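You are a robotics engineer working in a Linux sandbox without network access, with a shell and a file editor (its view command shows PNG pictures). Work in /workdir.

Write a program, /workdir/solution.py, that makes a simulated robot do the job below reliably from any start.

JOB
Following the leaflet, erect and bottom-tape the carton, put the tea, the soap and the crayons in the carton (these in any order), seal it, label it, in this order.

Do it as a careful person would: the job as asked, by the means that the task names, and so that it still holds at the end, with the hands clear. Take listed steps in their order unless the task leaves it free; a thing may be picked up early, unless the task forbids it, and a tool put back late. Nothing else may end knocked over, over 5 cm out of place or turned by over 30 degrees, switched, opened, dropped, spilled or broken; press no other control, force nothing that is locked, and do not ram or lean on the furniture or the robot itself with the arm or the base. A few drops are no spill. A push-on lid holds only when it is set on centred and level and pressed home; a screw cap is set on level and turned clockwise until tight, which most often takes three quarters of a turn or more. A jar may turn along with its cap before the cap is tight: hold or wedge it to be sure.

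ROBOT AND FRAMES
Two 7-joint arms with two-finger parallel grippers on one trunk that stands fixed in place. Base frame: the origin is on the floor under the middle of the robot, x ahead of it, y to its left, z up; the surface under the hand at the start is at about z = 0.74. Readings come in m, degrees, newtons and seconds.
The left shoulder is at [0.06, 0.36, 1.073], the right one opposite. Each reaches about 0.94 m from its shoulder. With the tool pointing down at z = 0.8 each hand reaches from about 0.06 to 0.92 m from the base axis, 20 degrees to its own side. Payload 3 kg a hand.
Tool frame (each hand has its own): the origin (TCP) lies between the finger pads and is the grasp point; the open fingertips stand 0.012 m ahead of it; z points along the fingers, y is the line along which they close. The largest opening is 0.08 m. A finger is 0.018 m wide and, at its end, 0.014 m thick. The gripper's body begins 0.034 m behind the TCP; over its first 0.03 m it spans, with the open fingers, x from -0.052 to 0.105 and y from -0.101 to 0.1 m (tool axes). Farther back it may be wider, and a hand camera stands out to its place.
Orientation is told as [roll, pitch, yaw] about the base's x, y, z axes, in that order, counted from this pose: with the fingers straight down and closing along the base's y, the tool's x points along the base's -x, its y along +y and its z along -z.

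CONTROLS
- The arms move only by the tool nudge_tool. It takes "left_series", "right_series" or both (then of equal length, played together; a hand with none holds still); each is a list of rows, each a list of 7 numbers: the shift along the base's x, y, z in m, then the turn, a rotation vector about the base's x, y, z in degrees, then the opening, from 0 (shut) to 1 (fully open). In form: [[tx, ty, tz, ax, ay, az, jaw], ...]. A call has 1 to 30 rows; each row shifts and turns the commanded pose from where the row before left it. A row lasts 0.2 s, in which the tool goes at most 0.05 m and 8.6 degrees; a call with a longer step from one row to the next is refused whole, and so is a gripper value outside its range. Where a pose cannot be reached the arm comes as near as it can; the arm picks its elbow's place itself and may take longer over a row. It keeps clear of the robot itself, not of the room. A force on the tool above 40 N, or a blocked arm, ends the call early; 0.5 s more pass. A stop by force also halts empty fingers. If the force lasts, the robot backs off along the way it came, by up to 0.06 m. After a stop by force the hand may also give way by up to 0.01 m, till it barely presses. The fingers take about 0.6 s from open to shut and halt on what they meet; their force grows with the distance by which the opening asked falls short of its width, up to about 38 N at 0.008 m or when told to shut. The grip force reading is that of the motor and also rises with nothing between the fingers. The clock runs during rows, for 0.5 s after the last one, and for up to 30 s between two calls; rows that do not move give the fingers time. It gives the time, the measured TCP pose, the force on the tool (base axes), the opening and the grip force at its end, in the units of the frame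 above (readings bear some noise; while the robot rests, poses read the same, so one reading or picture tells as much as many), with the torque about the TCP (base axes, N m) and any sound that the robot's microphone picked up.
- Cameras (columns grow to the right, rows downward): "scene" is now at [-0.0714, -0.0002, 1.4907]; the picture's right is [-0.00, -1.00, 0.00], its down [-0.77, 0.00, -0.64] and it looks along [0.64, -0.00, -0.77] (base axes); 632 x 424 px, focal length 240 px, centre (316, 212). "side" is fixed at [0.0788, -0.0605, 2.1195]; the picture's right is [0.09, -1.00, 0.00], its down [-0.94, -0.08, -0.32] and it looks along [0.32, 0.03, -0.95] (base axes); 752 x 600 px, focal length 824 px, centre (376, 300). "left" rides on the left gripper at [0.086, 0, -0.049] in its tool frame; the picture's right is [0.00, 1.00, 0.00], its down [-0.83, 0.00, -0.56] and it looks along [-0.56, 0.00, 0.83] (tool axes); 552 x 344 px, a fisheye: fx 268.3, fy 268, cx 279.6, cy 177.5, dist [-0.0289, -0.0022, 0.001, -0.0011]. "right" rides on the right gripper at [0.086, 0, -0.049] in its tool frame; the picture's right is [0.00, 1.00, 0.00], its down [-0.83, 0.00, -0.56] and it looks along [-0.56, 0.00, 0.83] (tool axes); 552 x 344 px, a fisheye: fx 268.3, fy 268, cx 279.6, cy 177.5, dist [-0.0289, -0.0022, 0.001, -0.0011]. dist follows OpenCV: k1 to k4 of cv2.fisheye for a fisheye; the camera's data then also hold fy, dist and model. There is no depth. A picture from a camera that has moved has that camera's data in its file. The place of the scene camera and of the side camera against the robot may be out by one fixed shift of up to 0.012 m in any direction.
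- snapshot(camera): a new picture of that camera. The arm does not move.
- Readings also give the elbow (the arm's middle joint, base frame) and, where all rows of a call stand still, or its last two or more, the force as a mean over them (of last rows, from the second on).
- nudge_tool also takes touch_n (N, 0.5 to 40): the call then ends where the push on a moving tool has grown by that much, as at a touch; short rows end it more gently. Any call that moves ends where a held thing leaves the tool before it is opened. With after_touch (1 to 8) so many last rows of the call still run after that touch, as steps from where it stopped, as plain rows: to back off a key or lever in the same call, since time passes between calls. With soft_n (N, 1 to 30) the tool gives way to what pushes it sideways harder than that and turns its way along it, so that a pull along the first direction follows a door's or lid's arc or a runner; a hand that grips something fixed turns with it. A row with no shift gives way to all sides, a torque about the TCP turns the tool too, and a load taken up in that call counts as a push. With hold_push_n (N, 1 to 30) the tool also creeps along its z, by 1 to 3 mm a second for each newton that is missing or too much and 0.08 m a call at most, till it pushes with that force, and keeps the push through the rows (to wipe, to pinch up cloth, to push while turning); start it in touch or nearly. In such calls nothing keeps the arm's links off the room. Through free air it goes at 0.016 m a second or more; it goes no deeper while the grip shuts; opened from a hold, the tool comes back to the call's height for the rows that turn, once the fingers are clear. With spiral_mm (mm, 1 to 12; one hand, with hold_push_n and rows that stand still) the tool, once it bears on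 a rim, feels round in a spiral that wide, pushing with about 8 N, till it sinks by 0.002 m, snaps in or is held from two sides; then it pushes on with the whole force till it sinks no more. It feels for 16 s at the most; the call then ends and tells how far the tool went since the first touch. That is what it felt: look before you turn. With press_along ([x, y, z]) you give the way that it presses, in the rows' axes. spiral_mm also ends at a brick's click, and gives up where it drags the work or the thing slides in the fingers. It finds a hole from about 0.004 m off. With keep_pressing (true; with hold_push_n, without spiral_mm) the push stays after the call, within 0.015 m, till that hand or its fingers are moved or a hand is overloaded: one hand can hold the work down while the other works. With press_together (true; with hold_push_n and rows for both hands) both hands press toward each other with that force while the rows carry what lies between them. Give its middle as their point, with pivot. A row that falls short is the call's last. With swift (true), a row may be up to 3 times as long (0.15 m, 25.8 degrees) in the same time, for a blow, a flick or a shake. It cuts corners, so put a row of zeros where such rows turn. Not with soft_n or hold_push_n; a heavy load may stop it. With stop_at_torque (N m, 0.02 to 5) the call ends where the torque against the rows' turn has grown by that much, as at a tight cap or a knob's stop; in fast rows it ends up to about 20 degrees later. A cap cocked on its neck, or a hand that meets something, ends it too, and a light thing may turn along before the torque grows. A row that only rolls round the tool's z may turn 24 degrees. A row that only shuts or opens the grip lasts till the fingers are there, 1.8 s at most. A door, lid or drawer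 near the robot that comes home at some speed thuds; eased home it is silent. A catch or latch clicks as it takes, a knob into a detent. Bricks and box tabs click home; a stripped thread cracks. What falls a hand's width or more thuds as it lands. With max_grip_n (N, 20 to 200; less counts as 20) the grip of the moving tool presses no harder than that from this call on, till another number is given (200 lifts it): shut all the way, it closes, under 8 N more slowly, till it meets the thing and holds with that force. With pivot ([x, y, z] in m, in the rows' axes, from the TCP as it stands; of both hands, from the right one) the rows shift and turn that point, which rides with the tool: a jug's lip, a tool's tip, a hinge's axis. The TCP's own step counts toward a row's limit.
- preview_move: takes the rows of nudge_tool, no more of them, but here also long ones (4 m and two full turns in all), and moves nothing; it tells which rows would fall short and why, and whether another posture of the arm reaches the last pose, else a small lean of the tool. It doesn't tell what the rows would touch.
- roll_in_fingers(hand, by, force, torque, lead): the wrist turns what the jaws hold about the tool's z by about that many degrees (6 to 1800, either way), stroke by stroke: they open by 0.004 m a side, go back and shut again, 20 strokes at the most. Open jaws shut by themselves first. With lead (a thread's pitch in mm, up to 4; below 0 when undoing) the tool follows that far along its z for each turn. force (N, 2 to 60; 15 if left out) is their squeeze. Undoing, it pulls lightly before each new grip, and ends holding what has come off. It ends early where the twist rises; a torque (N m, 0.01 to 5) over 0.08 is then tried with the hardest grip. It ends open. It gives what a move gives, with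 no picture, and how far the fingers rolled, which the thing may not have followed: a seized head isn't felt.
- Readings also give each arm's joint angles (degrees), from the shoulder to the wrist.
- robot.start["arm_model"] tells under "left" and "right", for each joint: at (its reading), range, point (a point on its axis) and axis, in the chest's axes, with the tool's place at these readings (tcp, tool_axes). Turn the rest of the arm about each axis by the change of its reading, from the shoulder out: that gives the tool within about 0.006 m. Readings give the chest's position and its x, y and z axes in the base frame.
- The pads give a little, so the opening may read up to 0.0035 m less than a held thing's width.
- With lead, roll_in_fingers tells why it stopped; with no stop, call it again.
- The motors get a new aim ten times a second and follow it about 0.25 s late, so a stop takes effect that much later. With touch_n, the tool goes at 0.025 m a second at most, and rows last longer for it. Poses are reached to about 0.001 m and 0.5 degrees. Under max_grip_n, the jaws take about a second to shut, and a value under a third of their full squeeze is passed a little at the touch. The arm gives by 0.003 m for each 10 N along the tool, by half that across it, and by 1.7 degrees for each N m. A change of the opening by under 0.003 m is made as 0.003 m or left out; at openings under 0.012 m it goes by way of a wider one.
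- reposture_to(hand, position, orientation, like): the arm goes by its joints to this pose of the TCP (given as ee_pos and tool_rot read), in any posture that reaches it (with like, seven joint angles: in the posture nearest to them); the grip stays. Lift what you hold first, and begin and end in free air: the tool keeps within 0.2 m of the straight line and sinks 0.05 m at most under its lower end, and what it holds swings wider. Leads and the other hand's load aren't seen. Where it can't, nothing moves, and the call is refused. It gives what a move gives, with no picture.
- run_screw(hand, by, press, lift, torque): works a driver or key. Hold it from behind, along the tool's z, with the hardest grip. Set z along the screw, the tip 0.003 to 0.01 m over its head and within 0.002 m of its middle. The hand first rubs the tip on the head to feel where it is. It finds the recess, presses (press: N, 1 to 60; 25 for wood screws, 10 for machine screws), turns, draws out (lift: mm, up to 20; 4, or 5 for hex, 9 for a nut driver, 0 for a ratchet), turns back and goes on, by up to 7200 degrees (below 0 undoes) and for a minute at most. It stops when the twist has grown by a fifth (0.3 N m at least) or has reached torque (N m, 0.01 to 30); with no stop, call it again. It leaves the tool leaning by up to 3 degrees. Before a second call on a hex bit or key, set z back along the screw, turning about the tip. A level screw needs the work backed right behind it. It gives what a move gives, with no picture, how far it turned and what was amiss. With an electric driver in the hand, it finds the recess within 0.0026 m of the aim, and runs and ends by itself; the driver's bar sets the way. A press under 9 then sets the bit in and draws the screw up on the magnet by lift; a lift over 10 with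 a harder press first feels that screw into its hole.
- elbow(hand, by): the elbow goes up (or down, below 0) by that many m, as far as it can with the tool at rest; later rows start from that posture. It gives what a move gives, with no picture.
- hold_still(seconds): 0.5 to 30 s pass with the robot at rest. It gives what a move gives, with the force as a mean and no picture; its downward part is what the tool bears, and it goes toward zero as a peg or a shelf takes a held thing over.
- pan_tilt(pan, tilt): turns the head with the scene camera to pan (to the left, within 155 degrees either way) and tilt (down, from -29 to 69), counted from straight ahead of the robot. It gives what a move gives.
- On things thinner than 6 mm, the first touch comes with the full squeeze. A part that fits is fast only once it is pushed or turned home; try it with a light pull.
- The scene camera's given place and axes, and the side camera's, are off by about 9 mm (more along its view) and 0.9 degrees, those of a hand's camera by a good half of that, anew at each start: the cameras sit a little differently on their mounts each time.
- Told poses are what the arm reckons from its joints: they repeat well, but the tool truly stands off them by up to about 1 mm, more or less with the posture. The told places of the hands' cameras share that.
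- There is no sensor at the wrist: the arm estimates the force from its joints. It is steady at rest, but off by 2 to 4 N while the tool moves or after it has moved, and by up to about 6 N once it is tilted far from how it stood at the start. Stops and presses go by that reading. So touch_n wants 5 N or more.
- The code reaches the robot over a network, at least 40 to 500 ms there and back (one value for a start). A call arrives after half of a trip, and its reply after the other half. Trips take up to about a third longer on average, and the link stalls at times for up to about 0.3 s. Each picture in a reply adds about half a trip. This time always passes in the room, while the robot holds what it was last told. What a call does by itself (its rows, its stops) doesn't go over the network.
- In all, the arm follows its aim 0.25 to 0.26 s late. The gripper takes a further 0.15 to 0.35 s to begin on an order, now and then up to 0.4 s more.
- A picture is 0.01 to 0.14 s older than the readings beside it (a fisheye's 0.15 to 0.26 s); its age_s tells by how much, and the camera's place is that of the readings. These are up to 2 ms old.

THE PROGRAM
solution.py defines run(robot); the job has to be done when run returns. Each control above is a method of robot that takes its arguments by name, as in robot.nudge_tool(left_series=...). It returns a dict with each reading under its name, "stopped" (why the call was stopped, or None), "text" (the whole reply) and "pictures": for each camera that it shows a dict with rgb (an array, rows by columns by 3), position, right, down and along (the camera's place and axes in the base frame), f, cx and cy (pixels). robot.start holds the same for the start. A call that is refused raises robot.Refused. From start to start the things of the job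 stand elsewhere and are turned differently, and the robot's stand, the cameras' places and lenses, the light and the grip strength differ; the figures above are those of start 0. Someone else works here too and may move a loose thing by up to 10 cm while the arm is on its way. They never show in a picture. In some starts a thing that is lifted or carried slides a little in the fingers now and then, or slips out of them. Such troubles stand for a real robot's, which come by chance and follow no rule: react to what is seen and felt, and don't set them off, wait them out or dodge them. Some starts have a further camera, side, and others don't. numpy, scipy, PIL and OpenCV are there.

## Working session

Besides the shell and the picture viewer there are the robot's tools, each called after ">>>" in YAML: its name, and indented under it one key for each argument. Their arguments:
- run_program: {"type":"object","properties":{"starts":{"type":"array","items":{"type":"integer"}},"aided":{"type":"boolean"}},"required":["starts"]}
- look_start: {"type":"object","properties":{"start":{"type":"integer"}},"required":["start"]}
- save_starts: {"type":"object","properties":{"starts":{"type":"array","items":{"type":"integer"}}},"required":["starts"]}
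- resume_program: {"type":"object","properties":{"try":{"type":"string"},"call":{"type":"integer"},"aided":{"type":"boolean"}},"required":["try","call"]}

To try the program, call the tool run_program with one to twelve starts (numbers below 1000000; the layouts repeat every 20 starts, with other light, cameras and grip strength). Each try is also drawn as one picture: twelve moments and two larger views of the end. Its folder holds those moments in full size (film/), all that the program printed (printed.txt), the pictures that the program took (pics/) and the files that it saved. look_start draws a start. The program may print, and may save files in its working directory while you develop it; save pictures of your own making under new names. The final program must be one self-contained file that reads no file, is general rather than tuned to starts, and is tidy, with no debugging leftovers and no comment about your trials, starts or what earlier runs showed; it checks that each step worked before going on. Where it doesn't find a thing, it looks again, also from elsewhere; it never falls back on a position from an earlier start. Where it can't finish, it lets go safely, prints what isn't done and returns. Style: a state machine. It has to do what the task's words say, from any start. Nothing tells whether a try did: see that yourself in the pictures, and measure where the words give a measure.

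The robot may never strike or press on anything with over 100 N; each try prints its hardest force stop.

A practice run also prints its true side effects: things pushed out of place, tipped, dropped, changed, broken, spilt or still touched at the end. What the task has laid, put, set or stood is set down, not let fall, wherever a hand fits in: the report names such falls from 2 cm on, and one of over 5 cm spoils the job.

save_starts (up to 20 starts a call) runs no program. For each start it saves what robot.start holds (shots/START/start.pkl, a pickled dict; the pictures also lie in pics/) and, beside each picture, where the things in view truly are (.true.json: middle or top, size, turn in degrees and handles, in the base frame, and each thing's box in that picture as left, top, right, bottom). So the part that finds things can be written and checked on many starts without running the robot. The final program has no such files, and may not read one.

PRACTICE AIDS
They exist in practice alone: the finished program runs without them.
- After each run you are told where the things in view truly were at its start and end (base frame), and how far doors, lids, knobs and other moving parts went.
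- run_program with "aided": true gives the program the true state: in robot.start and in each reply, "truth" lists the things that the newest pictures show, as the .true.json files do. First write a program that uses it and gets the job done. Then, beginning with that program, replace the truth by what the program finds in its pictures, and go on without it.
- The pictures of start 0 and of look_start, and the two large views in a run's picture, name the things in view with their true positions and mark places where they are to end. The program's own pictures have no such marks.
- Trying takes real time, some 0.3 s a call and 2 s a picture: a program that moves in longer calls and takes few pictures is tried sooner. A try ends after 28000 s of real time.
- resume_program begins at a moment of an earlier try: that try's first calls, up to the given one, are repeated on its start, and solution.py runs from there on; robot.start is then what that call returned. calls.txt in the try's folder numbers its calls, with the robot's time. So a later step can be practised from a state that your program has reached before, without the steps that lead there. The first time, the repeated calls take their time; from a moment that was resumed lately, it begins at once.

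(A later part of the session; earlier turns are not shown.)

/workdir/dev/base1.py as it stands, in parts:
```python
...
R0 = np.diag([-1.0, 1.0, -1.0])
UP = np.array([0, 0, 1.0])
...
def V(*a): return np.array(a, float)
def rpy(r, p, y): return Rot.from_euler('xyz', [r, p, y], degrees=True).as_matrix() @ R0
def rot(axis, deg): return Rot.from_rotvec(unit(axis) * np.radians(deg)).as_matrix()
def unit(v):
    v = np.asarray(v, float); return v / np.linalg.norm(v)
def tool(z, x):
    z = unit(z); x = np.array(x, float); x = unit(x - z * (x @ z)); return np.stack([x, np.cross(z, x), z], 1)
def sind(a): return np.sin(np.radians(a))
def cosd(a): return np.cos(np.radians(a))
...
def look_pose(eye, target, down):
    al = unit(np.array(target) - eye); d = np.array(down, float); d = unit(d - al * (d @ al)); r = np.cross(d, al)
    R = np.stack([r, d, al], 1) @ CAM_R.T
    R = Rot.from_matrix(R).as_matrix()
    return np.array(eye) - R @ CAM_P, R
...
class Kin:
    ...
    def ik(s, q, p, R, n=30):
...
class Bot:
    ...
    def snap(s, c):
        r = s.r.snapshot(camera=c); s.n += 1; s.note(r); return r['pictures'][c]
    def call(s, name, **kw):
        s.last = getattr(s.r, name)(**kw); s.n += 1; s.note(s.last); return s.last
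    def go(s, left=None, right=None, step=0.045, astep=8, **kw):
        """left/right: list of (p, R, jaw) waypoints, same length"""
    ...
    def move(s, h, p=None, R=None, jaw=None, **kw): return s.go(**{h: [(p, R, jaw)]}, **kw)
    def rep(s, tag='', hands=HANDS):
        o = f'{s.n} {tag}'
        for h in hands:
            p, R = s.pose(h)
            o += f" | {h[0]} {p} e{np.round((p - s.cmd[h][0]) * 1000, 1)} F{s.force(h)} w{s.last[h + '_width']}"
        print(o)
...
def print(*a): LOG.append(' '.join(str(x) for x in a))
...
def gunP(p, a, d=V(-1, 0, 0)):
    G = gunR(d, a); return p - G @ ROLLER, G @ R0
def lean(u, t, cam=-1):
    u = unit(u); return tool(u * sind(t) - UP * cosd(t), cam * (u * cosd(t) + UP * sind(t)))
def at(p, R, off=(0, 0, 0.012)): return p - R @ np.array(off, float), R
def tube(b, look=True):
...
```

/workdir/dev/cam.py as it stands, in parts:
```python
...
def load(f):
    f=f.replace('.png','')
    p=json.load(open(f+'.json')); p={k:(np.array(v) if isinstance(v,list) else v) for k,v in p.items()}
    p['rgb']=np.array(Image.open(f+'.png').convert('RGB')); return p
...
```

>>> resume_program:
  try: "037_start10"
  call: 145
  aided: true

```text
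start 10: the program ran to its end; ended at 247 s after 3 calls; force stops 1, the hardest at 40 N; side effects: return box back bottom is still touched; return gun is still touched; picture: runs/038_start10/film.png
truly, at the start (base frame, m): tea middle [0.734, -0.096, 0.77], turned 19.0 degrees; carton inside top [0.594, 0.245, 0.813], turned -88.0 degrees; soap middle [0.515, -0.2, 0.757], turned -90.0 degrees; crayons middle [0.497, -0.355, 0.754], turned -38.0 degrees; return waybill middle [0.665, -0.24, 0.815], turned -90.0 degrees; carton left bottom flap middle [0.555, 0.274, 0.748], turned to 0.0 degrees (shut 90.0, open 0.0); carton front bottom flap middle [0.552, 0.244, 0.742], turned to 0.0 degrees (shut 90.0, open 0.0); carton left wall middle [0.637, 0.277, 0.748], turned to 2.0 degrees (shut 90.0, open 0.0); carton back bottom flap middle [0.557, 0.104, 0.751], turned to 0.0 degrees (shut 90.0, open 0.0); label feeder middle [0.691, -0.24, 0.777], turned -90.0 degrees; carton right bottom flap middle [0.562, 0.074, 0.744], turned to -0.0 degrees (shut 90.0, open 0.0); red tape gun middle [0.634, 0.454, 0.769], turned 10.0 degrees; carton back wall middle [0.644, 0.107, 0.751], turned to 178.0 degrees (shut 90.0, open 0.0); carton left top flap middle [0.72, 0.28, 0.748], turned to 0.0 degrees (shut 90.0, open 0.0); carton front top flap middle [0.725, 0.25, 0.742], turned to 0.0 degrees (shut 90.0, open 0.0); carton right wall middle [0.645, 0.077, 0.744], turned to 2.0 degrees (shut 90.0, open 0.0)
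truly, at the end (base frame, m): carton middle [0.534, 0.165, 0.861], turned -175.0 degrees; tea middle [0.734, -0.096, 0.77], turned 19.0 degrees; carton inside top [0.54, 0.093, 0.906], turned -175.0 degrees; soap middle [0.515, -0.2, 0.757], turned -90.0 degrees; crayons middle [0.497, -0.355, 0.754], turned -38.0 degrees; return waybill middle [0.665, -0.24, 0.815], turned -90.0 degrees; carton right bottom flap middle [0.472, 0.086, 0.908], turned to 90.0 degrees (shut 90.0, open 0.0); carton back bottom flap middle [0.54, 0.057, 0.912], turned to 90.3 degrees (shut 90.0, open 0.0); red tape gun middle [0.746, 0.104, 1.032], turned -178.0 degrees; carton back wall middle [0.543, 0.021, 0.861], turned to 91.6 degrees (shut 90.0, open 0.0); carton right wall middle [0.437, 0.084, 0.861], turned to 88.4 degrees (shut 90.0, open 0.0); carton front bottom flap middle [0.537, 0.129, 0.912], turned to 90.3 degrees (shut 90.0, open 0.0); carton left bottom flap middle [0.604, 0.1, 0.908], turned to 90.0 degrees (shut 90.0, open 0.0); carton right top flap middle [0.437, 0.084, 0.779], turned to 0.3 degrees (shut 90.0, open 0.0); carton back top flap middle [0.543, 0.021, 0.775], turned to -0.3 degrees (shut 90.0, open 0.0); carton left wall middle [0.64, 0.102, 0.861], turned to 88.4 degrees (shut 90.0, open 0.0)
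truly, parts that move: carton left bottom flap turns from 90 (shut) to 0 (open) degrees: 0 at the start, 0 to 90 on the way, 90 at the end; carton front bottom flap turns from 90 (shut) to 0 (open) degrees: 0 at the start, 0 to 90.3 on the way, 90.3 at the end; carton left wall turns from 90 (shut) to 0 (open) degrees: 2 at the start, 2 to 88.4 on the way, 88.4 at the end; carton back bottom flap turns from 90 (shut) to 0 (open) degrees: 0 at the start, 0 to 90.3 on the way, 90.3 at the end; carton right bottom flap turns from 90 (shut) to 0 (open) degrees: -0 at the start, -0 to 90 on the way, 90 at the end; carton back wall turns from 90 (shut) to 0 (open) degrees: 178 at the start, 91.6 to 178 on the way, 91.6 at the end; carton left top flap turns from 90 (shut) to 0 (open) degrees: 0 at the start, 0 to 0 on the way, 0 at the end; carton front top flap turns from 90 (shut) to 0 (open) degrees: 0 at the start, 0 to 0 on the way, 0 at the end
```

```bash
cd /workdir; bash L; bash M 2 1.4 right
```

```text
/workdir/runs/038_start10
  # 1 ['heard: rip']
1 (0.111, 0.168) | l [0.7867 0.1008 1.0439] e[2.8 1.  6.2] F[ 9.2 -0.9  7.1] w0.0218 | r [0.4902 0.0452 0.9279] e[-0.3  0.2  0. ] F[-0.5  0.8 16.5] w0.0241
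2 (0.103, 0.164) | l [0.781  0.102  1.0455] e[ 5.1  2.6 11.8] F[20.3  0.6 15. ] w0.0218 | r [0.4879 0.0456 0.9278] e[-2.6  0.6 -0.1] F[-6.   0.3 16.5] w0.0241
  STOP 3 stopped in row 4 (left hand): the force on the tool passed its limit at 40 N (the readings
Traceback (most recent call last):
  File "solution.py", line 137, in run
    try: main(Bot(robot))
         ~~~~^^^^^^^^^^^^
  File "solution.py", line 166, in main
    b.move('left', *Q(x, z, 34), step=0.005); b.rep((x, z))
    ~~~~~~^^^^^^^^^^^^^^^^^^^^^^^^^^^^^^^^^^
  File "solution.py", line 123, in move
    def move(s, h, p=None, R=None, jaw=None, **kw): return s.go(**{h: [(p, R, jaw)]}, **kw)
                                                           ~~~~^^^^^^^^^^^^^^^^^^^^^^^^^^^^
  File "solution.py", line 118, in go
    if 'touch_n' not in kw: raise RuntimeError('STOP')
                            ^^^^^^^^^^^^^^^^^^^^^^^^^^
RuntimeError: STOP
ls: cannot access '/workdir/runs/038_start10/pics/*right*.png': No such file or directory
Traceback (most recent call last):
  File "/workdir/dev/mont.py", line 7, in <module>
    w=max(i.width for i in ims); h=max(i.height for i in ims)
ValueError: max() iterable argument is empty
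```

View /tmp/a.png

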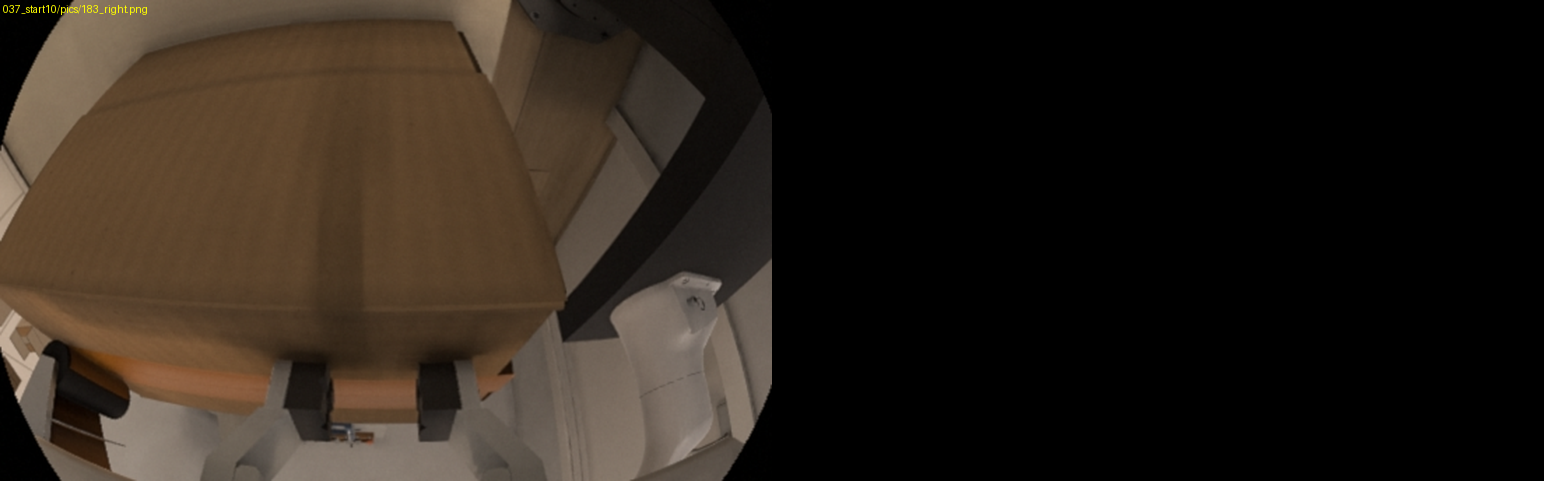

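```bash
cd /workdir/dev; cat > e27.py <<'EOF'
def main(b):
    c = V(0.547, 0.09, 0.74); A = rot(UP, 3.1) @ X; N = np.cross(UP, A)
    Q = lambda x, z, a: gunP(c + x * A + z * UP, a, -A)
    for x, z in ((0.125, 0.18), (0.125, 0.16), (0.111, 0.16), (0.111, 0.145), (0.111, 0.125)):
        b.move('left', *Q(x, z, 34), step=0.005); b.rep((x, z))
    print(b.last['left_joint angles']); tube(b); print(b.T['red tape gun'])
    for x, a in ((0.111, 40), (0.111, 46), (0.113, 52), (0.116, 58), (0.119, 64), (0.122, 70)):
        b.move('left', *Q(x, 0.125, a), step=0.005); b.rep(a)
    b.move('left', *Q(0.15, 0.125, 70), step=0.005); b.rep()
    b.go(right=[(b.cmd['right'][0] + UP * 0.04,), (c - 0.2 * N + 0.26 * UP,), look_pose(c - 0.17 * N + 0.19 * A + 0.24 * UP, c + 0.11 * A + 0.15 * UP, UP) + (1,)]); b.snap('right'); tube(b)
    b.move('left', *Q(0.15, 0.22, 70), step=0.01); b.rep(); b.snap('right')
EOF
cat base1.py e27.py > ../solution.py; rm /tmp/a.png
```

```text
(no output)
```

>>> resume_program:
  try: "037_start10"
  call: 145
  aided: true

```text
start 10: the program ran to its end; ended at 267 s after 20 calls; force stops 0; side effects: return gun is still touched; picture: runs/039_start10/film.png
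truly, at the start (base frame, m): tea middle [0.734, -0.096, 0.77], turned 19.0 degrees; carton inside top [0.594, 0.245, 0.813], turned -88.0 degrees; soap middle [0.515, -0.2, 0.757], turned -90.0 degrees; crayons middle [0.497, -0.355, 0.754], turned -38.0 degrees; return waybill middle [0.665, -0.24, 0.815], turned -90.0 degrees; carton left bottom flap middle [0.555, 0.274, 0.748], turned to 0.0 degrees (shut 90.0, open 0.0); carton front bottom flap middle [0.552, 0.244, 0.742], turned to 0.0 degrees (shut 90.0, open 0.0); carton left wall middle [0.637, 0.277, 0.748], turned to 2.0 degrees (shut 90.0, open 0.0); carton back bottom flap middle [0.557, 0.104, 0.751], turned to 0.0 degrees (shut 90.0, open 0.0); label feeder middle [0.691, -0.24, 0.777], turned -90.0 degrees; carton right bottom flap middle [0.562, 0.074, 0.744], turned to -0.0 degrees (shut 90.0, open 0.0); red tape gun middle [0.634, 0.454, 0.769], turned 10.0 degrees; carton back wall middle [0.644, 0.107, 0.751], turned to 178.0 degrees (shut 90.0, open 0.0); carton left top flap middle [0.72, 0.28, 0.748], turned to 0.0 degrees (shut 90.0, open 0.0); carton front top flap middle [0.725, 0.25, 0.742], turned to 0.0 degrees (shut 90.0, open 0.0); carton right wall middle [0.645, 0.077, 0.744], turned to 2.0 degrees (shut 90.0, open 0.0)
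truly, at the end (base frame, m): carton middle [0.541, 0.164, 0.861], turned -175.0 degrees; tea middle [0.734, -0.096, 0.77], turned 19.0 degrees; carton inside top [0.547, 0.092, 0.906], turned -175.0 degrees; soap middle [0.515, -0.2, 0.757], turned -90.0 degrees; crayons middle [0.497, -0.355, 0.754], turned -38.0 degrees; return waybill middle [0.665, -0.24, 0.815], turned -90.0 degrees; red tape gun middle [0.693, 0.098, 1.11], turned -176.0 degrees; carton left bottom flap middle [0.611, 0.098, 0.908], turned to 90.0 degrees (shut 90.0, open 0.0); carton left wall middle [0.646, 0.1, 0.861], turned to 88.4 degrees (shut 90.0, open 0.0); carton back bottom flap middle [0.546, 0.056, 0.912], turned to 90.3 degrees (shut 90.0, open 0.0); carton back wall middle [0.549, 0.02, 0.861], turned to 91.6 degrees (shut 90.0, open 0.0); carton front bottom flap middle [0.544, 0.128, 0.912], turned to 90.3 degrees (shut 90.0, open 0.0); carton left top flap middle [0.647, 0.1, 0.779], turned to -1.1 degrees (shut 90.0, open 0.0); carton right bottom flap middle [0.479, 0.086, 0.908], turned to 90.0 degrees (shut 90.0, open 0.0); carton back top flap middle [0.549, 0.021, 0.775], turned to 1.9 degrees (shut 90.0, open 0.0); carton right wall middle [0.443, 0.083, 0.861], turned to 88.4 degrees (shut 90.0, open 0.0)
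truly, parts that move: carton left bottom flap turns from 90 (shut) to 0 (open) degrees: 0 at the start, 0 to 90 on the way, 90 at the end; carton front bottom flap turns from 90 (shut) to 0 (open) degrees: 0 at the start, 0 to 90.3 on the way, 90.3 at the end; carton left wall turns from 90 (shut) to 0 (open) degrees: 2 at the start, 2 to 88.4 on the way, 88.4 at the end; carton back bottom flap turns from 90 (shut) to 0 (open) degrees: 0 at the start, 0 to 90.3 on the way, 90.3 at the end; carton right bottom flap turns from 90 (shut) to 0 (open) degrees: -0 at the start, -0 to 90 on the way, 90 at the end; carton back wall turns from 90 (shut) to 0 (open) degrees: 178 at the start, 91.6 to 178 on the way, 91.6 at the end; carton left top flap turns from 90 (shut) to 0 (open) degrees: 0 at the start, -1.1 to 0 on the way, -1.1 at the end; carton front top flap turns from 90 (shut) to 0 (open) degrees: 0 at the start, 0 to 0 on the way, 0 at the end
```

```bash
cd /workdir; bash L; bash M 2 1.4 right
```

```text
/workdir/runs/039_start10
1 (0.125, 0.18) | l [0.7976 0.1007 1.0492] e[-0.2  0.1 -0.5] F[ 0.2 -1.  -4.1] w0.0218 | r [0.4905 0.045  0.9279] e[0. 0. 0.] F[ 0.3  0.5 16.4] w0.0241
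2 (0.125, 0.16) | l [0.7975 0.1018 1.0299] e[-0.3  1.2  0.2] F[ 0.5  0.  -3.3] w0.0218 | r [0.4905 0.045  0.9279] e[0. 0. 0.] F[ 0.4  0.7 16.4] w0.0241
  # 3 ['heard: rip']
3 (0.111, 0.16) | l [0.7848 0.1003 1.0305] e[0.9 0.5 0.8] F[ 6.6 -0.7 -4.5] w0.0221 | r [0.4898 0.0453 0.9278] e[-0.7  0.3 -0.1] F[-2.9  0.8 16.9] w0.0241
  # 4 ['heard: rip']
4 (0.111, 0.145) | l [0.7851 0.1012 1.0158] e[1.2 1.4 1.1] F[ 5.4 -0.4 -3.7] w0.0224 | r [0.4898 0.0453 0.9278] e[-0.7  0.3 -0.1] F[-3.   0.4 17.5] w0.0241
  # 5 ['heard: rip']
5 (0.111, 0.125) | l [0.785  0.1002 0.9957] e[1.1 0.4 1. ] F[ 6.4  0.2 -2.3] w0.0224 | r [0.4898 0.0453 0.9278] e[-0.7  0.3 -0.1] F[-3.   0.5 17.3] w0.0241
[31.4, 56.6, -39.7, 79.9, 121.9, 101.8, 112.1]
   tube [0.5455 0.0916 0.861 ] yaw -175.5 th 88.4  bb=90 fb=90 lb=90 rb=90
{'name': 'red tape gun', 'centre': [0.745, 0.101, 0.988], 'size': [0.307, 0.125, 0.058], 'yaw': -177.0, 'tilt': 90, 'foot_top_z': [0.847, 1.129], 'handles': [[0.831, 0.105, 1.03]]}
8 40 | l [0.77   0.1001 1.0081] e[0.4 1.  1. ] F[ 6.1  0.4 -4.8] w0.0224 | r [0.4898 0.0453 0.9278] e[-0.7  0.3 -0.1] F[-2.8  1.1 16.9] w0.0241
  # 9 ['heard: snap']
9 46 | l [0.7547 0.099  1.0186] e[0.5 0.8 0.6] F[ 7.1 -0.1 -4.8] w0.0224 | r [0.4898 0.0453 0.9278] e[-0.7  0.3 -0.1] F[-2.7  0.9 17.2] w0.0241
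10 52 | l [0.7403 0.0984 1.0283] e[0.6 1.  1. ] F[ 7.8 -1.1 -4.3] w0.0224 | r [0.4898 0.0452 0.9278] e[-0.7  0.2 -0.1] F[-2.5  0.6 16.8] w0.0241
11 58 | l [0.7255 0.0971 1.0353] e[0.2 0.4 0.6] F[ 7.3  0.9 -4.1] w0.0224 | r [0.4899 0.0451 0.9278] e[-0.6  0.1 -0.1] F[-3.1  0.7 17.3] w0.0241
12 64 | l [0.7109 0.0966 1.0418] e[0.6 0.8 1.5] F[ 7.6 -0.1 -3.3] w0.0224 | r [0.4899 0.0451 0.9278] e[-0.6  0.1 -0.1] F[-2.1  0.9 16.5] w0.0241
13 70 | l [0.6959 0.0957 1.0476] e[1.2 0.7 3.6] F[9.  0.4 2.2] w0.0224 | r [0.4899 0.0451 0.9277] e[-0.6  0.1 -0.2] F[-2.3  0.9 16.5] w0.0241
14  | l [0.7219 0.0973 1.0443] e[-0.8  0.8  0.3] F[ 0.9  0.  -4.6] w0.0221 | r [0.49   0.0451 0.9278] e[-0.5  0.1 -0.1] F[-2.6  0.3 17.2] w0.0241
   tube [0.5447 0.091  0.861 ] yaw -175.2 th 88.4  bb=90 fb=90 lb=90 rb=90
19  | l [0.7224 0.097  1.1388] e[-0.3  0.5 -0.2] F[ 1.5 -0.7 -5.7] w0.0218 | r [0.698  0.0172 0.9737] e[-1.  -0.5 -7.2] F[ 0.8 -0.1  1.8] w0.0795
```

View /tmp/a.png

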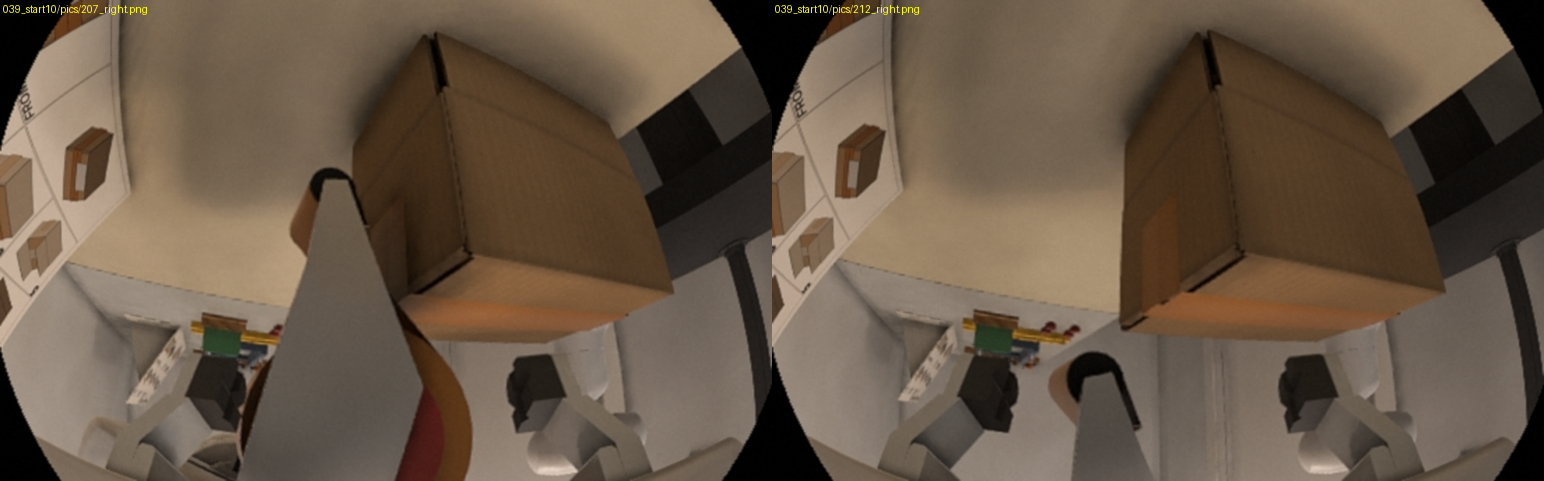

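```bash
cd /workdir/dev; cat > e28.py <<'EOF'
def main(b):
    g = V(0.634, 0.454, 0.769); G = rot(UP, 10); grip = V(-0.035, -0.016, -0.003); R = G @ R0
    b.move('right', V(0.6, -0.15, 1.05))
    b.go(left=[(V(0.6, 0.4, 1.15),), (V(0.55, 0.42, 1.05), rpy(0, 0, -60)), (g + G @ grip + UP * 0.1, R)], right=[(None, rpy(0, 0, 90)), (None, rpy(0, 0, 0)), (None,)])
    b.move('left', g + G @ grip + UP * 0.001, step=0.015); b.rep(); b.move('left', jaw=0.7); b.move('left', g + UP * 0.25)
    c, xc, th = tube(b); A = -xc; N = np.cross(UP, A); print(b.T['red tape gun'])
    b.move('right', *look_pose(c - 0.12 * A + 0.36 * UP, c - 0.02 * A + 0.17 * UP, A)); b.snap('right')
    f = V(0.64, -0.24, 0.815)
    b.move('right', *look_pose(f + V(-0.09, 0, 0.12), f, X)); b.snap('right')
    b.move('right', *look_pose(f + V(-0.03, -0.13, 0.045), f + V(0, 0, -0.01), UP)); b.snap('right')
    b.move('right', V(0.55, -0.15, 1.0))
    def F(s, k, d, dz=None):
        Q = rot(N, 180 * k); l = 20 * np.cos(np.pi * k)
        z = 0.1 * abs(sind(180 * k)) + (0.1 if k < 0.5 else 0.0755) * abs(cosd(180 * k)) + 0.025 * sind(180 * k) ** 2 + (0.008 if dz is None else dz)
        R = Q @ lean(-s * N, 90 - l)
        return c + z * UP + s * N * (0.0735 + d + 0.008 * abs(sind(l))) - R @ V(0, 0, 0.012), R, 1.0
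    b.go(left=[F(1, 0, 0.06, 0.15), F(1, 0, 0.025, 0)], right=[F(-1, 0, 0.06, 0.15), F(-1, 0, 0.025, 0)])
    b.go(left=[F(1, 0, -0.005, 0)], right=[F(-1, 0, -0.005, 0)], step=0.005); b.rep(); tube(b)
    for k0 in (0, 0.25, 0.5, 0.75):
        K = np.linspace(k0, k0 + 0.25, 8)
        b.go(left=[F(1, k, -0.005) for k in K], right=[F(-1, k, -0.005) for k in K]); b.rep(k0); tube(b, 0); print(b.last['left_joint angles'], b.last['right_joint angles'])
    b.go(left=[F(1, 1, -0.005, 0)], right=[F(-1, 1, -0.005, 0)], step=0.004); b.rep()
    b.go(left=[F(1, 1, 0.03, 0), F(1, 1, 0.08, 0.2)], right=[F(-1, 1, 0.03, 0), F(-1, 1, 0.08, 0.2)], step=0.02); tube(b)
EOF
cat base1.py e28.py > ../solution.py; rm /tmp/a.png
```

```text
(no output)
```

>>> resume_program:
  try: "039_start10"
  call: 164
  aided: true

```text
start 10: the program ran to its end; ended at 317 s after 27 calls; force stops 0; side effects: none; picture: runs/040_start10/film.png
truly, at the start (base frame, m): tea middle [0.734, -0.096, 0.77], turned 19.0 degrees; carton inside top [0.594, 0.245, 0.813], turned -88.0 degrees; soap middle [0.515, -0.2, 0.757], turned -90.0 degrees; crayons middle [0.497, -0.355, 0.754], turned -38.0 degrees; return waybill middle [0.665, -0.24, 0.815], turned -90.0 degrees; carton left bottom flap middle [0.555, 0.274, 0.748], turned to 0.0 degrees (shut 90.0, open 0.0); carton front bottom flap middle [0.552, 0.244, 0.742], turned to 0.0 degrees (shut 90.0, open 0.0); carton left wall middle [0.637, 0.277, 0.748], turned to 2.0 degrees (shut 90.0, open 0.0); carton back bottom flap middle [0.557, 0.104, 0.751], turned to 0.0 degrees (shut 90.0, open 0.0); label feeder middle [0.691, -0.24, 0.777], turned -90.0 degrees; carton right bottom flap middle [0.562, 0.074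, 0.744], turned to -0.0 degrees (shut 90.0, open 0.0); red tape gun middle [0.634, 0.454, 0.769], turned 10.0 degrees; carton back wall middle [0.644, 0.107, 0.751], turned to 178.0 degrees (shut 90.0, open 0.0); carton left top flap middle [0.72, 0.28, 0.748], turned to 0.0 degrees (shut 90.0, open 0.0); carton front top flap middle [0.725, 0.25, 0.742], turned to 0.0 degrees (shut 90.0, open 0.0); carton right wall middle [0.645, 0.077, 0.744], turned to 2.0 degrees (shut 90.0, open 0.0)
truly, at the end (base frame, m): carton middle [0.534, 0.163, 0.792], turned 6.0 degrees; tea middle [0.734, -0.096, 0.77], turned 19.0 degrees; carton inside top [0.542, 0.091, 0.748], turned 6.0 degrees; soap middle [0.515, -0.2, 0.757], turned -90.0 degrees; crayons middle [0.497, -0.355, 0.754], turned -38.0 degrees; return waybill middle [0.665, -0.24, 0.815], turned -90.0 degrees; carton front top flap middle [0.534, 0.162, 0.879], turned to 0.7 degrees (shut 90.0, open 0.0); carton back top flap middle [0.553, 0.021, 0.879], turned to 1.1 degrees (shut 90.0, open 0.0); carton right top flap middle [0.645, 0.102, 0.875], turned to 0.3 degrees (shut 90.0, open 0.0); carton left top flap middle [0.442, 0.081, 0.875], turned to -1.1 degrees (shut 90.0, open 0.0); carton back wall middle [0.553, 0.02, 0.792], turned to 91.6 degrees (shut 90.0, open 0.0); carton right wall middle [0.645, 0.102, 0.792], turned to 88.4 degrees (shut 90.0, open 0.0); carton left wall middle [0.442, 0.081, 0.792], turned to 88.4 degrees (shut 90.0, open 0.0); carton front bottom flap middle [0.538, 0.127, 0.742], turned to 90.2 degrees (shut 90.0, open 0.0); carton back bottom flap middle [0.549, 0.056, 0.742], turned to 90.2 degrees (shut 90.0, open 0.0); label feeder middle [0.691, -0.24, 0.777], turned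 -90.0 degrees
truly, parts that move: carton left bottom flap turns from 90 (shut) to 0 (open) degrees: 0 at the start, 0 to 90 on the way, 89.9 at the end; carton front bottom flap turns from 90 (shut) to 0 (open) degrees: 0 at the start, 0 to 90.3 on the way, 90.2 at the end; carton left wall turns from 90 (shut) to 0 (open) degrees: 2 at the start, 2 to 88.4 on the way, 88.4 at the end; carton back bottom flap turns from 90 (shut) to 0 (open) degrees: 0 at the start, 0 to 90.3 on the way, 90.2 at the end; carton right bottom flap turns from 90 (shut) to 0 (open) degrees: -0 at the start, -0 to 90 on the way, 89.9 at the end; carton back wall turns from 90 (shut) to 0 (open) degrees: 178 at the start, 91.6 to 178 on the way, 91.6 at the end; carton left top flap turns from 90 (shut) to 0 (open) degrees: 0 at the start, -1.1 to 0 on the way, -1.1 at the end; carton front top flap turns from 90 (shut) to 0 (open) degrees: 0 at the start, 0 to 0.7 on the way, 0.7 at the end
```

```bash
cd /workdir; bash L; bash M 3 1.1 right
```

```text
/workdir/runs/040_start10
4  | l [0.6015 0.4325 0.7691] e[-0.8  0.3  2.1] F[-0.3 -0.5 -2.7] w0.0218 | r [ 0.6005 -0.1488  1.0499] e[ 0.5  1.2 -0.1] F[-0.1  1.2  1.4] w0.0795
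   tube [0.5447 0.091  0.861 ] yaw -175.2 th 88.4  bb=90 fb=90 lb=90 rb=90
{'name': 'red tape gun', 'centre': [0.633, 0.454, 0.769], 'size': [0.307, 0.125, 0.058], 'yaw': 10.0, 'tilt': 0, 'foot_top_z': [0.74, 0.798], 'handles': [[0.544, 0.42, 0.769]]}
17  | l [0.5383 0.1796 0.8452] e[0.5 6.4 1.1] F[ 1.2 14.3 -0.5] w0.0799 | r [0.5551 0.0039 0.8446] e[ 3.5 -4.8  0.5] F[ -0.6 -13.8   1.8] w0.0799
   tube [0.5467 0.09   0.861 ] yaw -175.2 th 88.4  bb=90 fb=90 lb=90 rb=90
20 0 | l [0.5404 0.179  0.9047] e[0.5 6.1 0.7] F[ 1.1 11.1 -2.2] w0.0799 | r [0.5569 0.0044 0.9035] e[ 3.3 -4.9 -0.5] F[ -0.1 -14.    0.9] w0.0799
   tube [0.5615 0.0916 0.9169] yaw -175.2 th 88.4 [-0.6998 -0.08   -0.7098] bb=90 fb=90 lb=90 rb=90
[110.6, -63.5, -110.4, 132.9, 31.3, 41.9, -82.2] [-16.0, 41.9, 39.2, 113.3, 70.0, 60.5, -97.3]
21 0.25 | l [0.5389 0.1772 0.8736] e[0.9 6.  0.6] F[ 1.6 13.   0.2] w0.0799 | r [0.5541 0.0059 0.872 ] e[ 2.7 -4.8 -1. ] F[ -0.1 -15.6   2.9] w0.0799
   tube [0.5677 0.0922 0.8726] yaw 45.0 th 88.4 [-0.9949 -0.1005  0.01  ] bb=90 fb=90 lb=90 rb=90
[111.6, -68.0, -115.5, 133.7, 50.5, 40.3, -57.9] [-17.7, 48.3, 39.3, 115.7, 84.2, 61.4, -66.8]
22 0.5 | l [0.5368 0.1788 0.888 ] e[1.  6.2 1.3] F[ 2.4 12.2  1.9] w0.0799 | r [0.5516 0.0039 0.8857] e[ 2.1 -5.1 -1. ] F[  0.3 -15.5  -0.4] w0.0799
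   tube [0.5611 0.0925 0.8694] yaw 5.6 th 88.4 [-0.6998 -0.08    0.7098] bb=90 fb=90 lb=90 rb=90
[110.6, -58.1, -109.1, 139.8, 72.0, 28.1, -23.8] [-18.1, 39.0, 43.2, 122.8, 97.7, 48.1, -25.4]
23 0.75 | l [0.5386 0.1803 0.8283] e[0.8 7.1 0.7] F[ 4.2 12.1  0.2] w0.0799 | r [0.5525 0.0044 0.8271] e[ 0.9 -4.3 -0.5] F[ -2.  -13.8   3.4] w0.0799
   tube [0.5444 0.0915 0.8015] yaw 5.6 th 88.4 [ 0.01   -0.02    0.9998] bb=90 fb=90 lb=90 rb=90
[126.6, -48.8, -123.7, 133.4, 62.9, 35.2, 29.3] [-10.5, 44.4, 36.2, 116.0, 79.7, 45.1, 29.6]
24  | l [0.5391 0.1801 0.8207] e[1.3 6.9 1.1] F[ 3.9 11.9  0.3] w0.0799 | r [0.553  0.0044 0.8193] e[ 1.4 -4.3 -0.3] F[ -2.2 -12.8   4.3] w0.0799
   tube [0.5436 0.0908 0.792 ] yaw 5.9 th 88.4  bb=90 fb=90 lb=90
```

View /tmp/a.png

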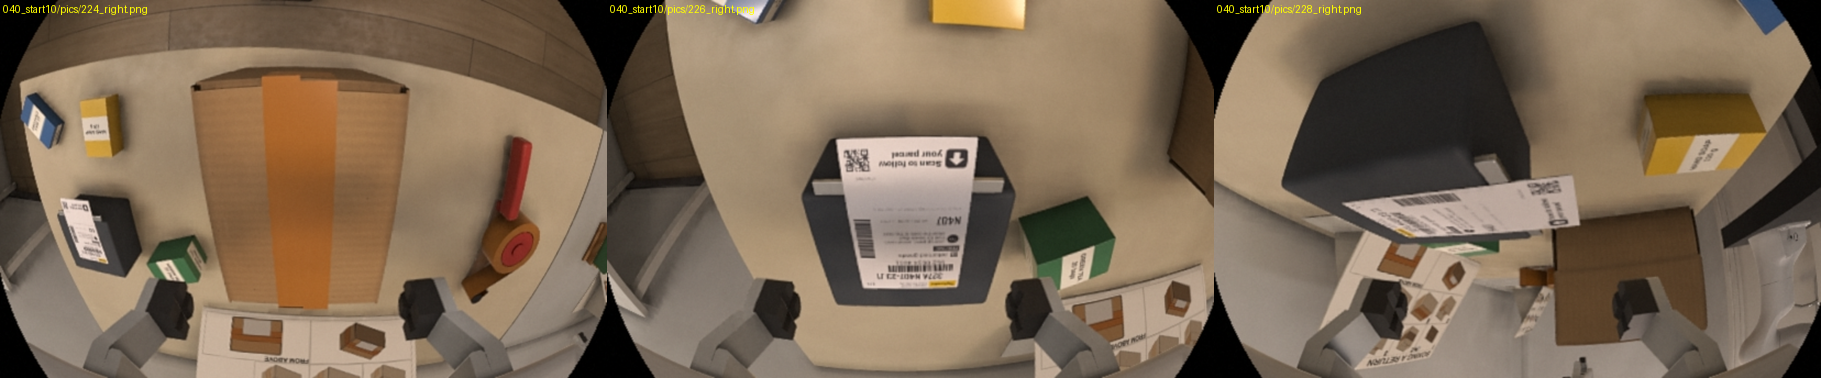

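```bash
cd /workdir/dev; cat > truth.py <<'EOF'
import json, glob, pickle, numpy as np
def things(i):
    T = {}
    for f in glob.glob(f'/workdir/shots/{i}/pics/*.true.json'):
        for t in json.load(open(f))['things']: T[t['name']] = t
    return T
def start(i): return pickle.load(open(f'/workdir/shots/{i}/start.pkl', 'rb'))
EOF
cat > k1.py <<'EOF'
from truth import *
import base1; from base1 import V, rot, unit, tool, Kin, UP, X, Y, sind, cosd
st=start(10); print(np.array(st['arm_model']['right']['range']).tolist()); print(np.round(st['arm_model']['right']['point'],3).tolist())
rng=np.random.default_rng(0)
for i in range(20):
    T=things(i); l=T['return waybill']; c=np.array(l['centre']); a=rot(UP,l['yaw']+90)@X; o=f"{i:2d} {c[:2]} {l['yaw']+90:4.0f} "
    for h in ('right','left'):
      k=Kin(st,h)
      for cam in (1,-1):
        R=tool(a*cosd(30)-UP*sind(30),cam*np.cross(UP,a)); p=c-0.047*a+0.006*UP; best=-99
        for t in range(12):
            q,e=k.ik(k.q0+rng.normal(0,50,7)*(t>0),p,R,60)
            if e<1e-3: best=max(best,np.abs(q[:,None]-k.lim).min())
        o+=f' {h[0]}{cam:+d}:{best:4.0f}'
    g=lambda n: np.round(T[n]['centre'][:2],2) if n in T else None
    print(o,'gun',g('red tape gun'),'tea',g('tea'),'soap',g('soap'),'cr',g('crayons'))
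EOF
python3 k1.py
```

```text
[[-164.0, 164.0], [-99.0, 99.0], [-164.0, 164.0], [6.0, 174.0], [-164.0, 164.0], [-33.0, 179.0], [-209.0, 119.0]]
[[0.06, -0.36, 0.0], [0.06, -0.36, 0.0], [0.058, -0.36, 0.316], [0.138, -0.338, 0.316], [0.497, -0.238, 0.194], [0.497, -0.238, 0.194], [0.582, -0.214, 0.086]]
 0 [ 0.69  -0.245]   22  r+1:   7 r-1:   1 l+1: -99 l-1: -99 gun None tea [ 0.58 -0.37] soap [ 0.51 -0.2 ] cr [ 0.41 -0.33]
 1 [ 0.541 -0.24 ]  -29  r+1:  31 r-1:  30 l+1:  32 l-1:  12 gun [0.48 0.41] tea [ 0.42 -0.2 ] soap [ 0.33 -0.18] cr [ 0.36 -0.38]
 2 [ 0.513 -0.205]   21  r+1: -99 r-1: -99 l+1:  45 l-1:  29 gun [0.6  0.52] tea [ 0.56 -0.02] soap [ 0.38 -0.03] cr [ 0.38 -0.27]
 3 [ 0.565 -0.19 ]    0  r+1:  15 r-1:  15 l+1:  53 l-1:  54 gun None tea [ 0.53 -0.04] soap [ 0.36 -0.08] cr [ 0.46 -0.3 ]
 4 [ 0.602 -0.144]   25  r+1: -99 r-1: -99 l+1:  46 l-1:  31 gun [0.65 0.63] tea [0.53 0.15] soap [0.57 0.04] cr [ 0.45 -0.15]
 5 [ 0.615 -0.24 ]    0  r+1:   5 r-1:   5 l+1:  43 l-1:  12 gun [0.58 0.45] tea [ 0.69 -0.08] soap [ 0.45 -0.2 ] cr [ 0.47 -0.38]
 6 [ 0.505 -0.139]   -3  r+1:  26 r-1:  25 l+1:  59 l-1:  59 gun [0.46 0.44] tea [ 0.31 -0.11] soap [ 0.3  -0.22] cr [ 0.38 -0.34]
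 7 [ 0.566 -0.345]   19  r+1:  13 r-1:  13 l+1: -99 l-1: -99 gun [0.57 0.36] tea [ 0.47 -0.12] soap [ 0.4  -0.21] cr [ 0.41 -0.34]
 8 [ 0.538 -0.064]  -18  r+1:  41 r-1:  42 l+1:  26 l-1:  26 gun None tea [ 0.41 -0.18] soap [0.49 0.1 ] cr [0.38 0.07]
 9 [ 0.655 -0.103]    9  r+1:   3 r-1:  11 l+1:  52 l-1:  46 gun [0.57 0.5 ] tea [ 0.52 -0.1 ] soap [ 0.39 -0.13] cr [ 0.48 -0.24]
10 [ 0.665 -0.24 ]    0  r+1:   5 r-1:   5 l+1:  38 l-1:  38 gun [0.63 0.45] tea [ 0.73 -0.1 ] soap [ 0.52 -0.2 ] cr [ 0.5  -0.36]
11 [ 0.586 -0.089]   -2  r+1:  33 r-1:  33 l+1:  52 l-1:  59 gun None tea [0.57 0.04] soap [ 0.44 -0.04] cr [ 0.56 -0.21]
12 [ 0.665 -0.24 ]    0  r+1:   5 r-1:   5 l+1:  38 l-1:  33 gun None tea [ 0.66 -0.12] soap [ 0.57 -0.26] cr [ 0.52 -0.1 ]
13 [ 0.664 -0.109]    1  r+1:  23 r-1:  23 l+1:  54 l-1:  54 gun [0.6  0.59] tea [0.61 0.07] soap [ 0.55 -0.19] cr [ 0.54 -0.05]
14 [ 0.59  -0.257]  -21  r+1:  32 r-1:  32 l+1:  44 l-1:  22 gun None tea [ 0.52 -0.09] soap [ 0.62 -0.06] cr [ 0.44 -0.22]
15 [ 0.583 -0.201]   18  r+1: -99 r-1: -99 l+1:  43 l-1:  42 gun [0.5  0.48] tea [ 0.5  -0.06] soap [ 0.36 -0.07] cr [ 0.35 -0.27]
16 [ 0.504 -0.304]  -24  r+1:  18 r-1:  18 l+1:  47 l-1:  50 gun None tea [ 0.62 -0.  ] soap [0.42 0.04] cr [ 0.44 -0.1 ]
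17 [ 0.507 -0.213]  -12  r+1:  23 r-1:  21 l+1:  48 l-1:  48 gun [0.45 0.51] tea [ 0.5  -0.06] soap [ 0.34 -0.13] cr [ 0.34 -0.31]
18 [ 0.632 -0.262]   31  r+1:  20 r-1:  14 l+1: -99 l-1: -99 gun [0.54 0.45] tea [ 0.59 -0.11] soap [ 0.44 -0.13] cr [ 0.48 -0.32]
19 [ 0.496 -0.146]  -18  r+1:  29 r-1:  30 l+1:  36 l-1:   6 gun [0.47 0.6 ] tea [0.36 0.01] soap [ 0.57 -0.  ] cr [ 0.34 -0.2 ]
```

```bash
cd /workdir/dev; cat > e29.py <<'EOF'
def main(b):
    lab = V(0.665, -0.24, 0.815); a = X; n = Y
    u = unit(a + n); R = tool(u * cosd(30) - UP * sind(30), np.cross(UP, u)); p = lab - 0.046 * a - 0.023 * n
    yup = R[:, 1] * np.sign(R[2, 1])
    def show(t): b.snap('right'); b.rep(t, ['right']); w = b.T['return waybill']; print('    ', w['centre'], w['yaw'], w['tilt'], w['foot_top_z'], w['size'])
    b.go(right=[(V(0.55, -0.3, 1.0), rpy(0, 0, -45), 0.35), (p - 0.05 * u + 0.12 * UP, R)]); print(b.last['right_joint angles'])
    b.move('right', p - 0.04 * u + 0.004 * UP); show('pre')
    b.move('right', p + 0.004 * UP, step=0.01); show('in')
    b.move('right', p + 0.016 * UP, step=0.004); show('lift')
    b.move('right', jaw=0.0); show('shut')
    b.move('right', p + 0.03 * UP, step=0.004); show('up')
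    b.move('right', p + 0.045 * UP - 0.02 * a, step=0.004); show('up')
    b.move('right', p + 0.1 * UP - 0.04 * a, step=0.01); show('up')
    b.snap('scene'); b.snap('side')
EOF
cat base1.py e29.py > ../solution.py; rm /tmp/a.png
```

```text
(no output)
```

>>> resume_program:
  try: "040_start10"
  call: 189
  aided: true

```text
start 10: the program ran to its end; ended at 323 s after 2 calls; force stops 1, the hardest at 40 N; side effects: return crayon is still touched; picture: runs/041_start10/film.png
truly, at the start (base frame, m): tea middle [0.734, -0.096, 0.77], turned 19.0 degrees; carton inside top [0.594, 0.245, 0.813], turned -88.0 degrees; soap middle [0.515, -0.2, 0.757], turned -90.0 degrees; crayons middle [0.497, -0.355, 0.754], turned -38.0 degrees; return waybill middle [0.665, -0.24, 0.815], turned -90.0 degrees; carton left bottom flap middle [0.555, 0.274, 0.748], turned to 0.0 degrees (shut 90.0, open 0.0); carton front bottom flap middle [0.552, 0.244, 0.742], turned to 0.0 degrees (shut 90.0, open 0.0); carton left wall middle [0.637, 0.277, 0.748], turned to 2.0 degrees (shut 90.0, open 0.0); carton back bottom flap middle [0.557, 0.104, 0.751], turned to 0.0 degrees (shut 90.0, open 0.0); label feeder middle [0.691, -0.24, 0.777], turned -90.0 degrees; carton right bottom flap middle [0.562, 0.074, 0.744], turned to -0.0 degrees (shut 90.0, open 0.0); red tape gun middle [0.634, 0.454, 0.769], turned 10.0 degrees; carton back wall middle [0.644, 0.107, 0.751], turned to 178.0 degrees (shut 90.0, open 0.0); carton left top flap middle [0.72, 0.28, 0.748], turned to 0.0 degrees (shut 90.0, open 0.0); carton front top flap middle [0.725, 0.25, 0.742], turned to 0.0 degrees (shut 90.0, open 0.0); carton right wall middle [0.645, 0.077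, 0.744], turned to 2.0 degrees (shut 90.0, open 0.0)
truly, at the end (base frame, m): carton middle [0.534, 0.163, 0.792], turned 6.0 degrees; tea middle [0.734, -0.096, 0.77], turned 19.0 degrees; soap middle [0.515, -0.2, 0.757], turned -90.0 degrees; crayons middle [0.497, -0.357, 0.754], turned -39.0 degrees; return waybill middle [0.665, -0.24, 0.815], turned -90.0 degrees; label feeder middle [0.691, -0.24, 0.777], turned -90.0 degrees; carton front top flap middle [0.534, 0.162, 0.879], turned to 0.7 degrees (shut 90.0, open 0.0); carton right top flap middle [0.645, 0.102, 0.875], turned to 0.3 degrees (shut 90.0, open 0.0); carton left top flap middle [0.442, 0.081, 0.875], turned to -1.1 degrees (shut 90.0, open 0.0); carton back top flap middle [0.553, 0.021, 0.879], turned to 1.1 degrees (shut 90.0, open 0.0); carton right wall middle [0.645, 0.102, 0.792], turned to 88.4 degrees (shut 90.0, open 0.0); carton left wall middle [0.442, 0.081, 0.792], turned to 88.4 degrees (shut 90.0, open 0.0); carton front bottom flap middle [0.538, 0.127, 0.742], turned to 90.2 degrees (shut 90.0, open 0.0); carton back wall middle [0.553, 0.02, 0.792], turned to 91.6 degrees (shut 90.0, open 0.0); carton right bottom flap middle [0.61, 0.097, 0.746], turned to 89.9 degrees (shut 90.0, open 0.0); carton left bottom flap middle [0.478, 0.085, 0.746], turned to 89.9 degrees (shut 90.0, open 0.0)
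truly, parts that move: carton left bottom flap turns from 90 (shut) to 0 (open) degrees: 0 at the start, 0 to 90 on the way, 89.9 at the end; carton front bottom flap turns from 90 (shut) to 0 (open) degrees: 0 at the start, 0 to 90.3 on the way, 90.2 at the end; carton left wall turns from 90 (shut) to 0 (open) degrees: 2 at the start, 2 to 88.4 on the way, 88.4 at the end; carton back bottom flap turns from 90 (shut) to 0 (open) degrees: 0 at the start, 0 to 90.3 on the way, 90.2 at the end; carton right bottom flap turns from 90 (shut) to 0 (open) degrees: -0 at the start, -0 to 90 on the way, 89.9 at the end; carton back wall turns from 90 (shut) to 0 (open) degrees: 178 at the start, 91.6 to 178 on the way, 91.6 at the end; carton left top flap turns from 90 (shut) to 0 (open) degrees: 0 at the start, -1.1 to 0 on the way, -1.1 at the end; carton front top flap turns from 90 (shut) to 0 (open) degrees: 0 at the start, 0 to 0.7 on the way, 0.7 at the end
```

```bash
cd /workdir; bash L; bash M 4 0.8 right
```

```text
/workdir/runs/041_start10
[-19.5, 5.7, 19.3, 142.0, 111.3, 39.9, -55.6]
  STOP 2 stopped in row 3 (right hand): the force on the tool passed its limit at 40 N (the reading
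Traceback (most recent call last):
  File "solution.py", line 137, in run
    try: main(Bot(robot))
         ~~~~^^^^^^^^^^^^
  File "solution.py", line 168, in main
    b.move('right', p - 0.04 * u + 0.004 * UP); show('pre')
    ~~~~~~^^^^^^^^^^^^^^^^^^^^^^^^^^^^^^^^^^^^
  File "solution.py", line 123, in move
    def move(s, h, p=None, R=None, jaw=None, **kw): return s.go(**{h: [(p, R, jaw)]}, **kw)
                                                           ~~~~^^^^^^^^^^^^^^^^^^^^^^^^^^^^
  File "solution.py", line 118, in go
    if 'touch_n' not in kw: raise RuntimeError('STOP')
                            ^^^^^^^^^^^^^^^^^^^^^^^^^^
RuntimeError: STOP
ls: cannot access '/workdir/runs/041_start10/pics/*right*.png': No such file or directory
Traceback (most recent call last):
  File "/workdir/dev/mont.py", line 7, in <module>
    w=max(i.width for i in ims); h=max(i.height for i in ims)
ValueError: max() iterable argument is empty
```

View /tmp/a.png

```text
The path /tmp/a.png does not exist. Please provide a valid path.
```

```bash
cd /workdir/dev; cat > e30.py <<'EOF'
def main(b):
    c, A, th = tube(b); N = np.cross(UP, A); H = 0.103
    def Sp(s, a, r=0.05):
        return at(c + s * N * (0.07 + r * sind(a)) + UP * (H + r * cosd(a)), lean(-s * N, np.interp(a, (0, 60), (20, 0))), (0.008 * np.clip((90 - a) / 10, -1, 1), 0, 0.012)) + (0.0,)
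    up = lambda w, d: (w[0] + UP * d,) + w[1:]
    b.go(left=[(None, rpy(0, 0, 0)), up(Sp(1, -20), 0.08), Sp(1, -20)], right=[(None, rpy(0, 0, 0)), up(Sp(-1, -20), 0.08), Sp(-1, -20)])
    As = np.linspace(0, 115, 14); rr = lambda a: np.interp(a, (80, 100), (0.058, 0.044))
    b.go(left=[Sp(1, a, rr(a)) for a in As], right=[Sp(-1, a, rr(a)) for a in As]); b.rep(); b.call('hold_still', seconds=4); tube(b, 0)
    b.go(left=[Sp(1, a) for a in (90, 60, 30)] + [up(Sp(1, 30), 0.08), (V(0.55, 0.4, 1.05),)], right=[Sp(-1, a) for a in (90, 60, 30)] + [up(Sp(-1, 30), 0.1)] * 2)
    c, A, th = tube(b); cy = np.degrees(np.arctan2(A[1], A[0]))
    for name, p, yaw, h, py, x, off, tilt in (('tea', V(0.734, -0.096, 0.74), 19 + 90, 0.06, 180, -0.04, 0.014, 0), ('soap', V(0.515, -0.2, 0.74), 0, 0.034, 0, 0.018, 0.026, 22), ('crayons', V(0.497, -0.355, 0.74), 52, 0.028, 0, 0.035, 0.005, 0)):
        u = rot(UP, yaw) @ X; R = lean(u, -tilt); g = p - off * u + UP * (h - 0.001)
        b.go(right=[(g * V(1, 1, 0) + UP * 1.0, R, 1.0), (g + UP * 0.03,), (g,)]); b.move('right', jaw=0.0); b.rep(name, ['right'])
        q = c + x * A + UP * 0.071
        b.go(right=[(g * V(1, 1, 0) + UP * 1.0,), (q * V(1, 1, 0) + UP * 1.0, rpy(0, 0, cy + py)), (q + UP * 0.03,)]); b.rep(name, ['right'])
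        b.move('right', q - UP * 0.003, step=0.006); b.rep(name, ['right']); b.snap('right'); print(b.T[name]); tube(b, 0)
        b.move('right', jaw=0.8); b.move('right', q * V(1, 1, 0) + UP * 1.0); b.snap('right'); print(b.T.get(name)); c, A, th = tube(b, 0)
EOF
cat base1.py e30.py > ../solution.py; rm -f /tmp/a.png
```

```text
(no output)
```

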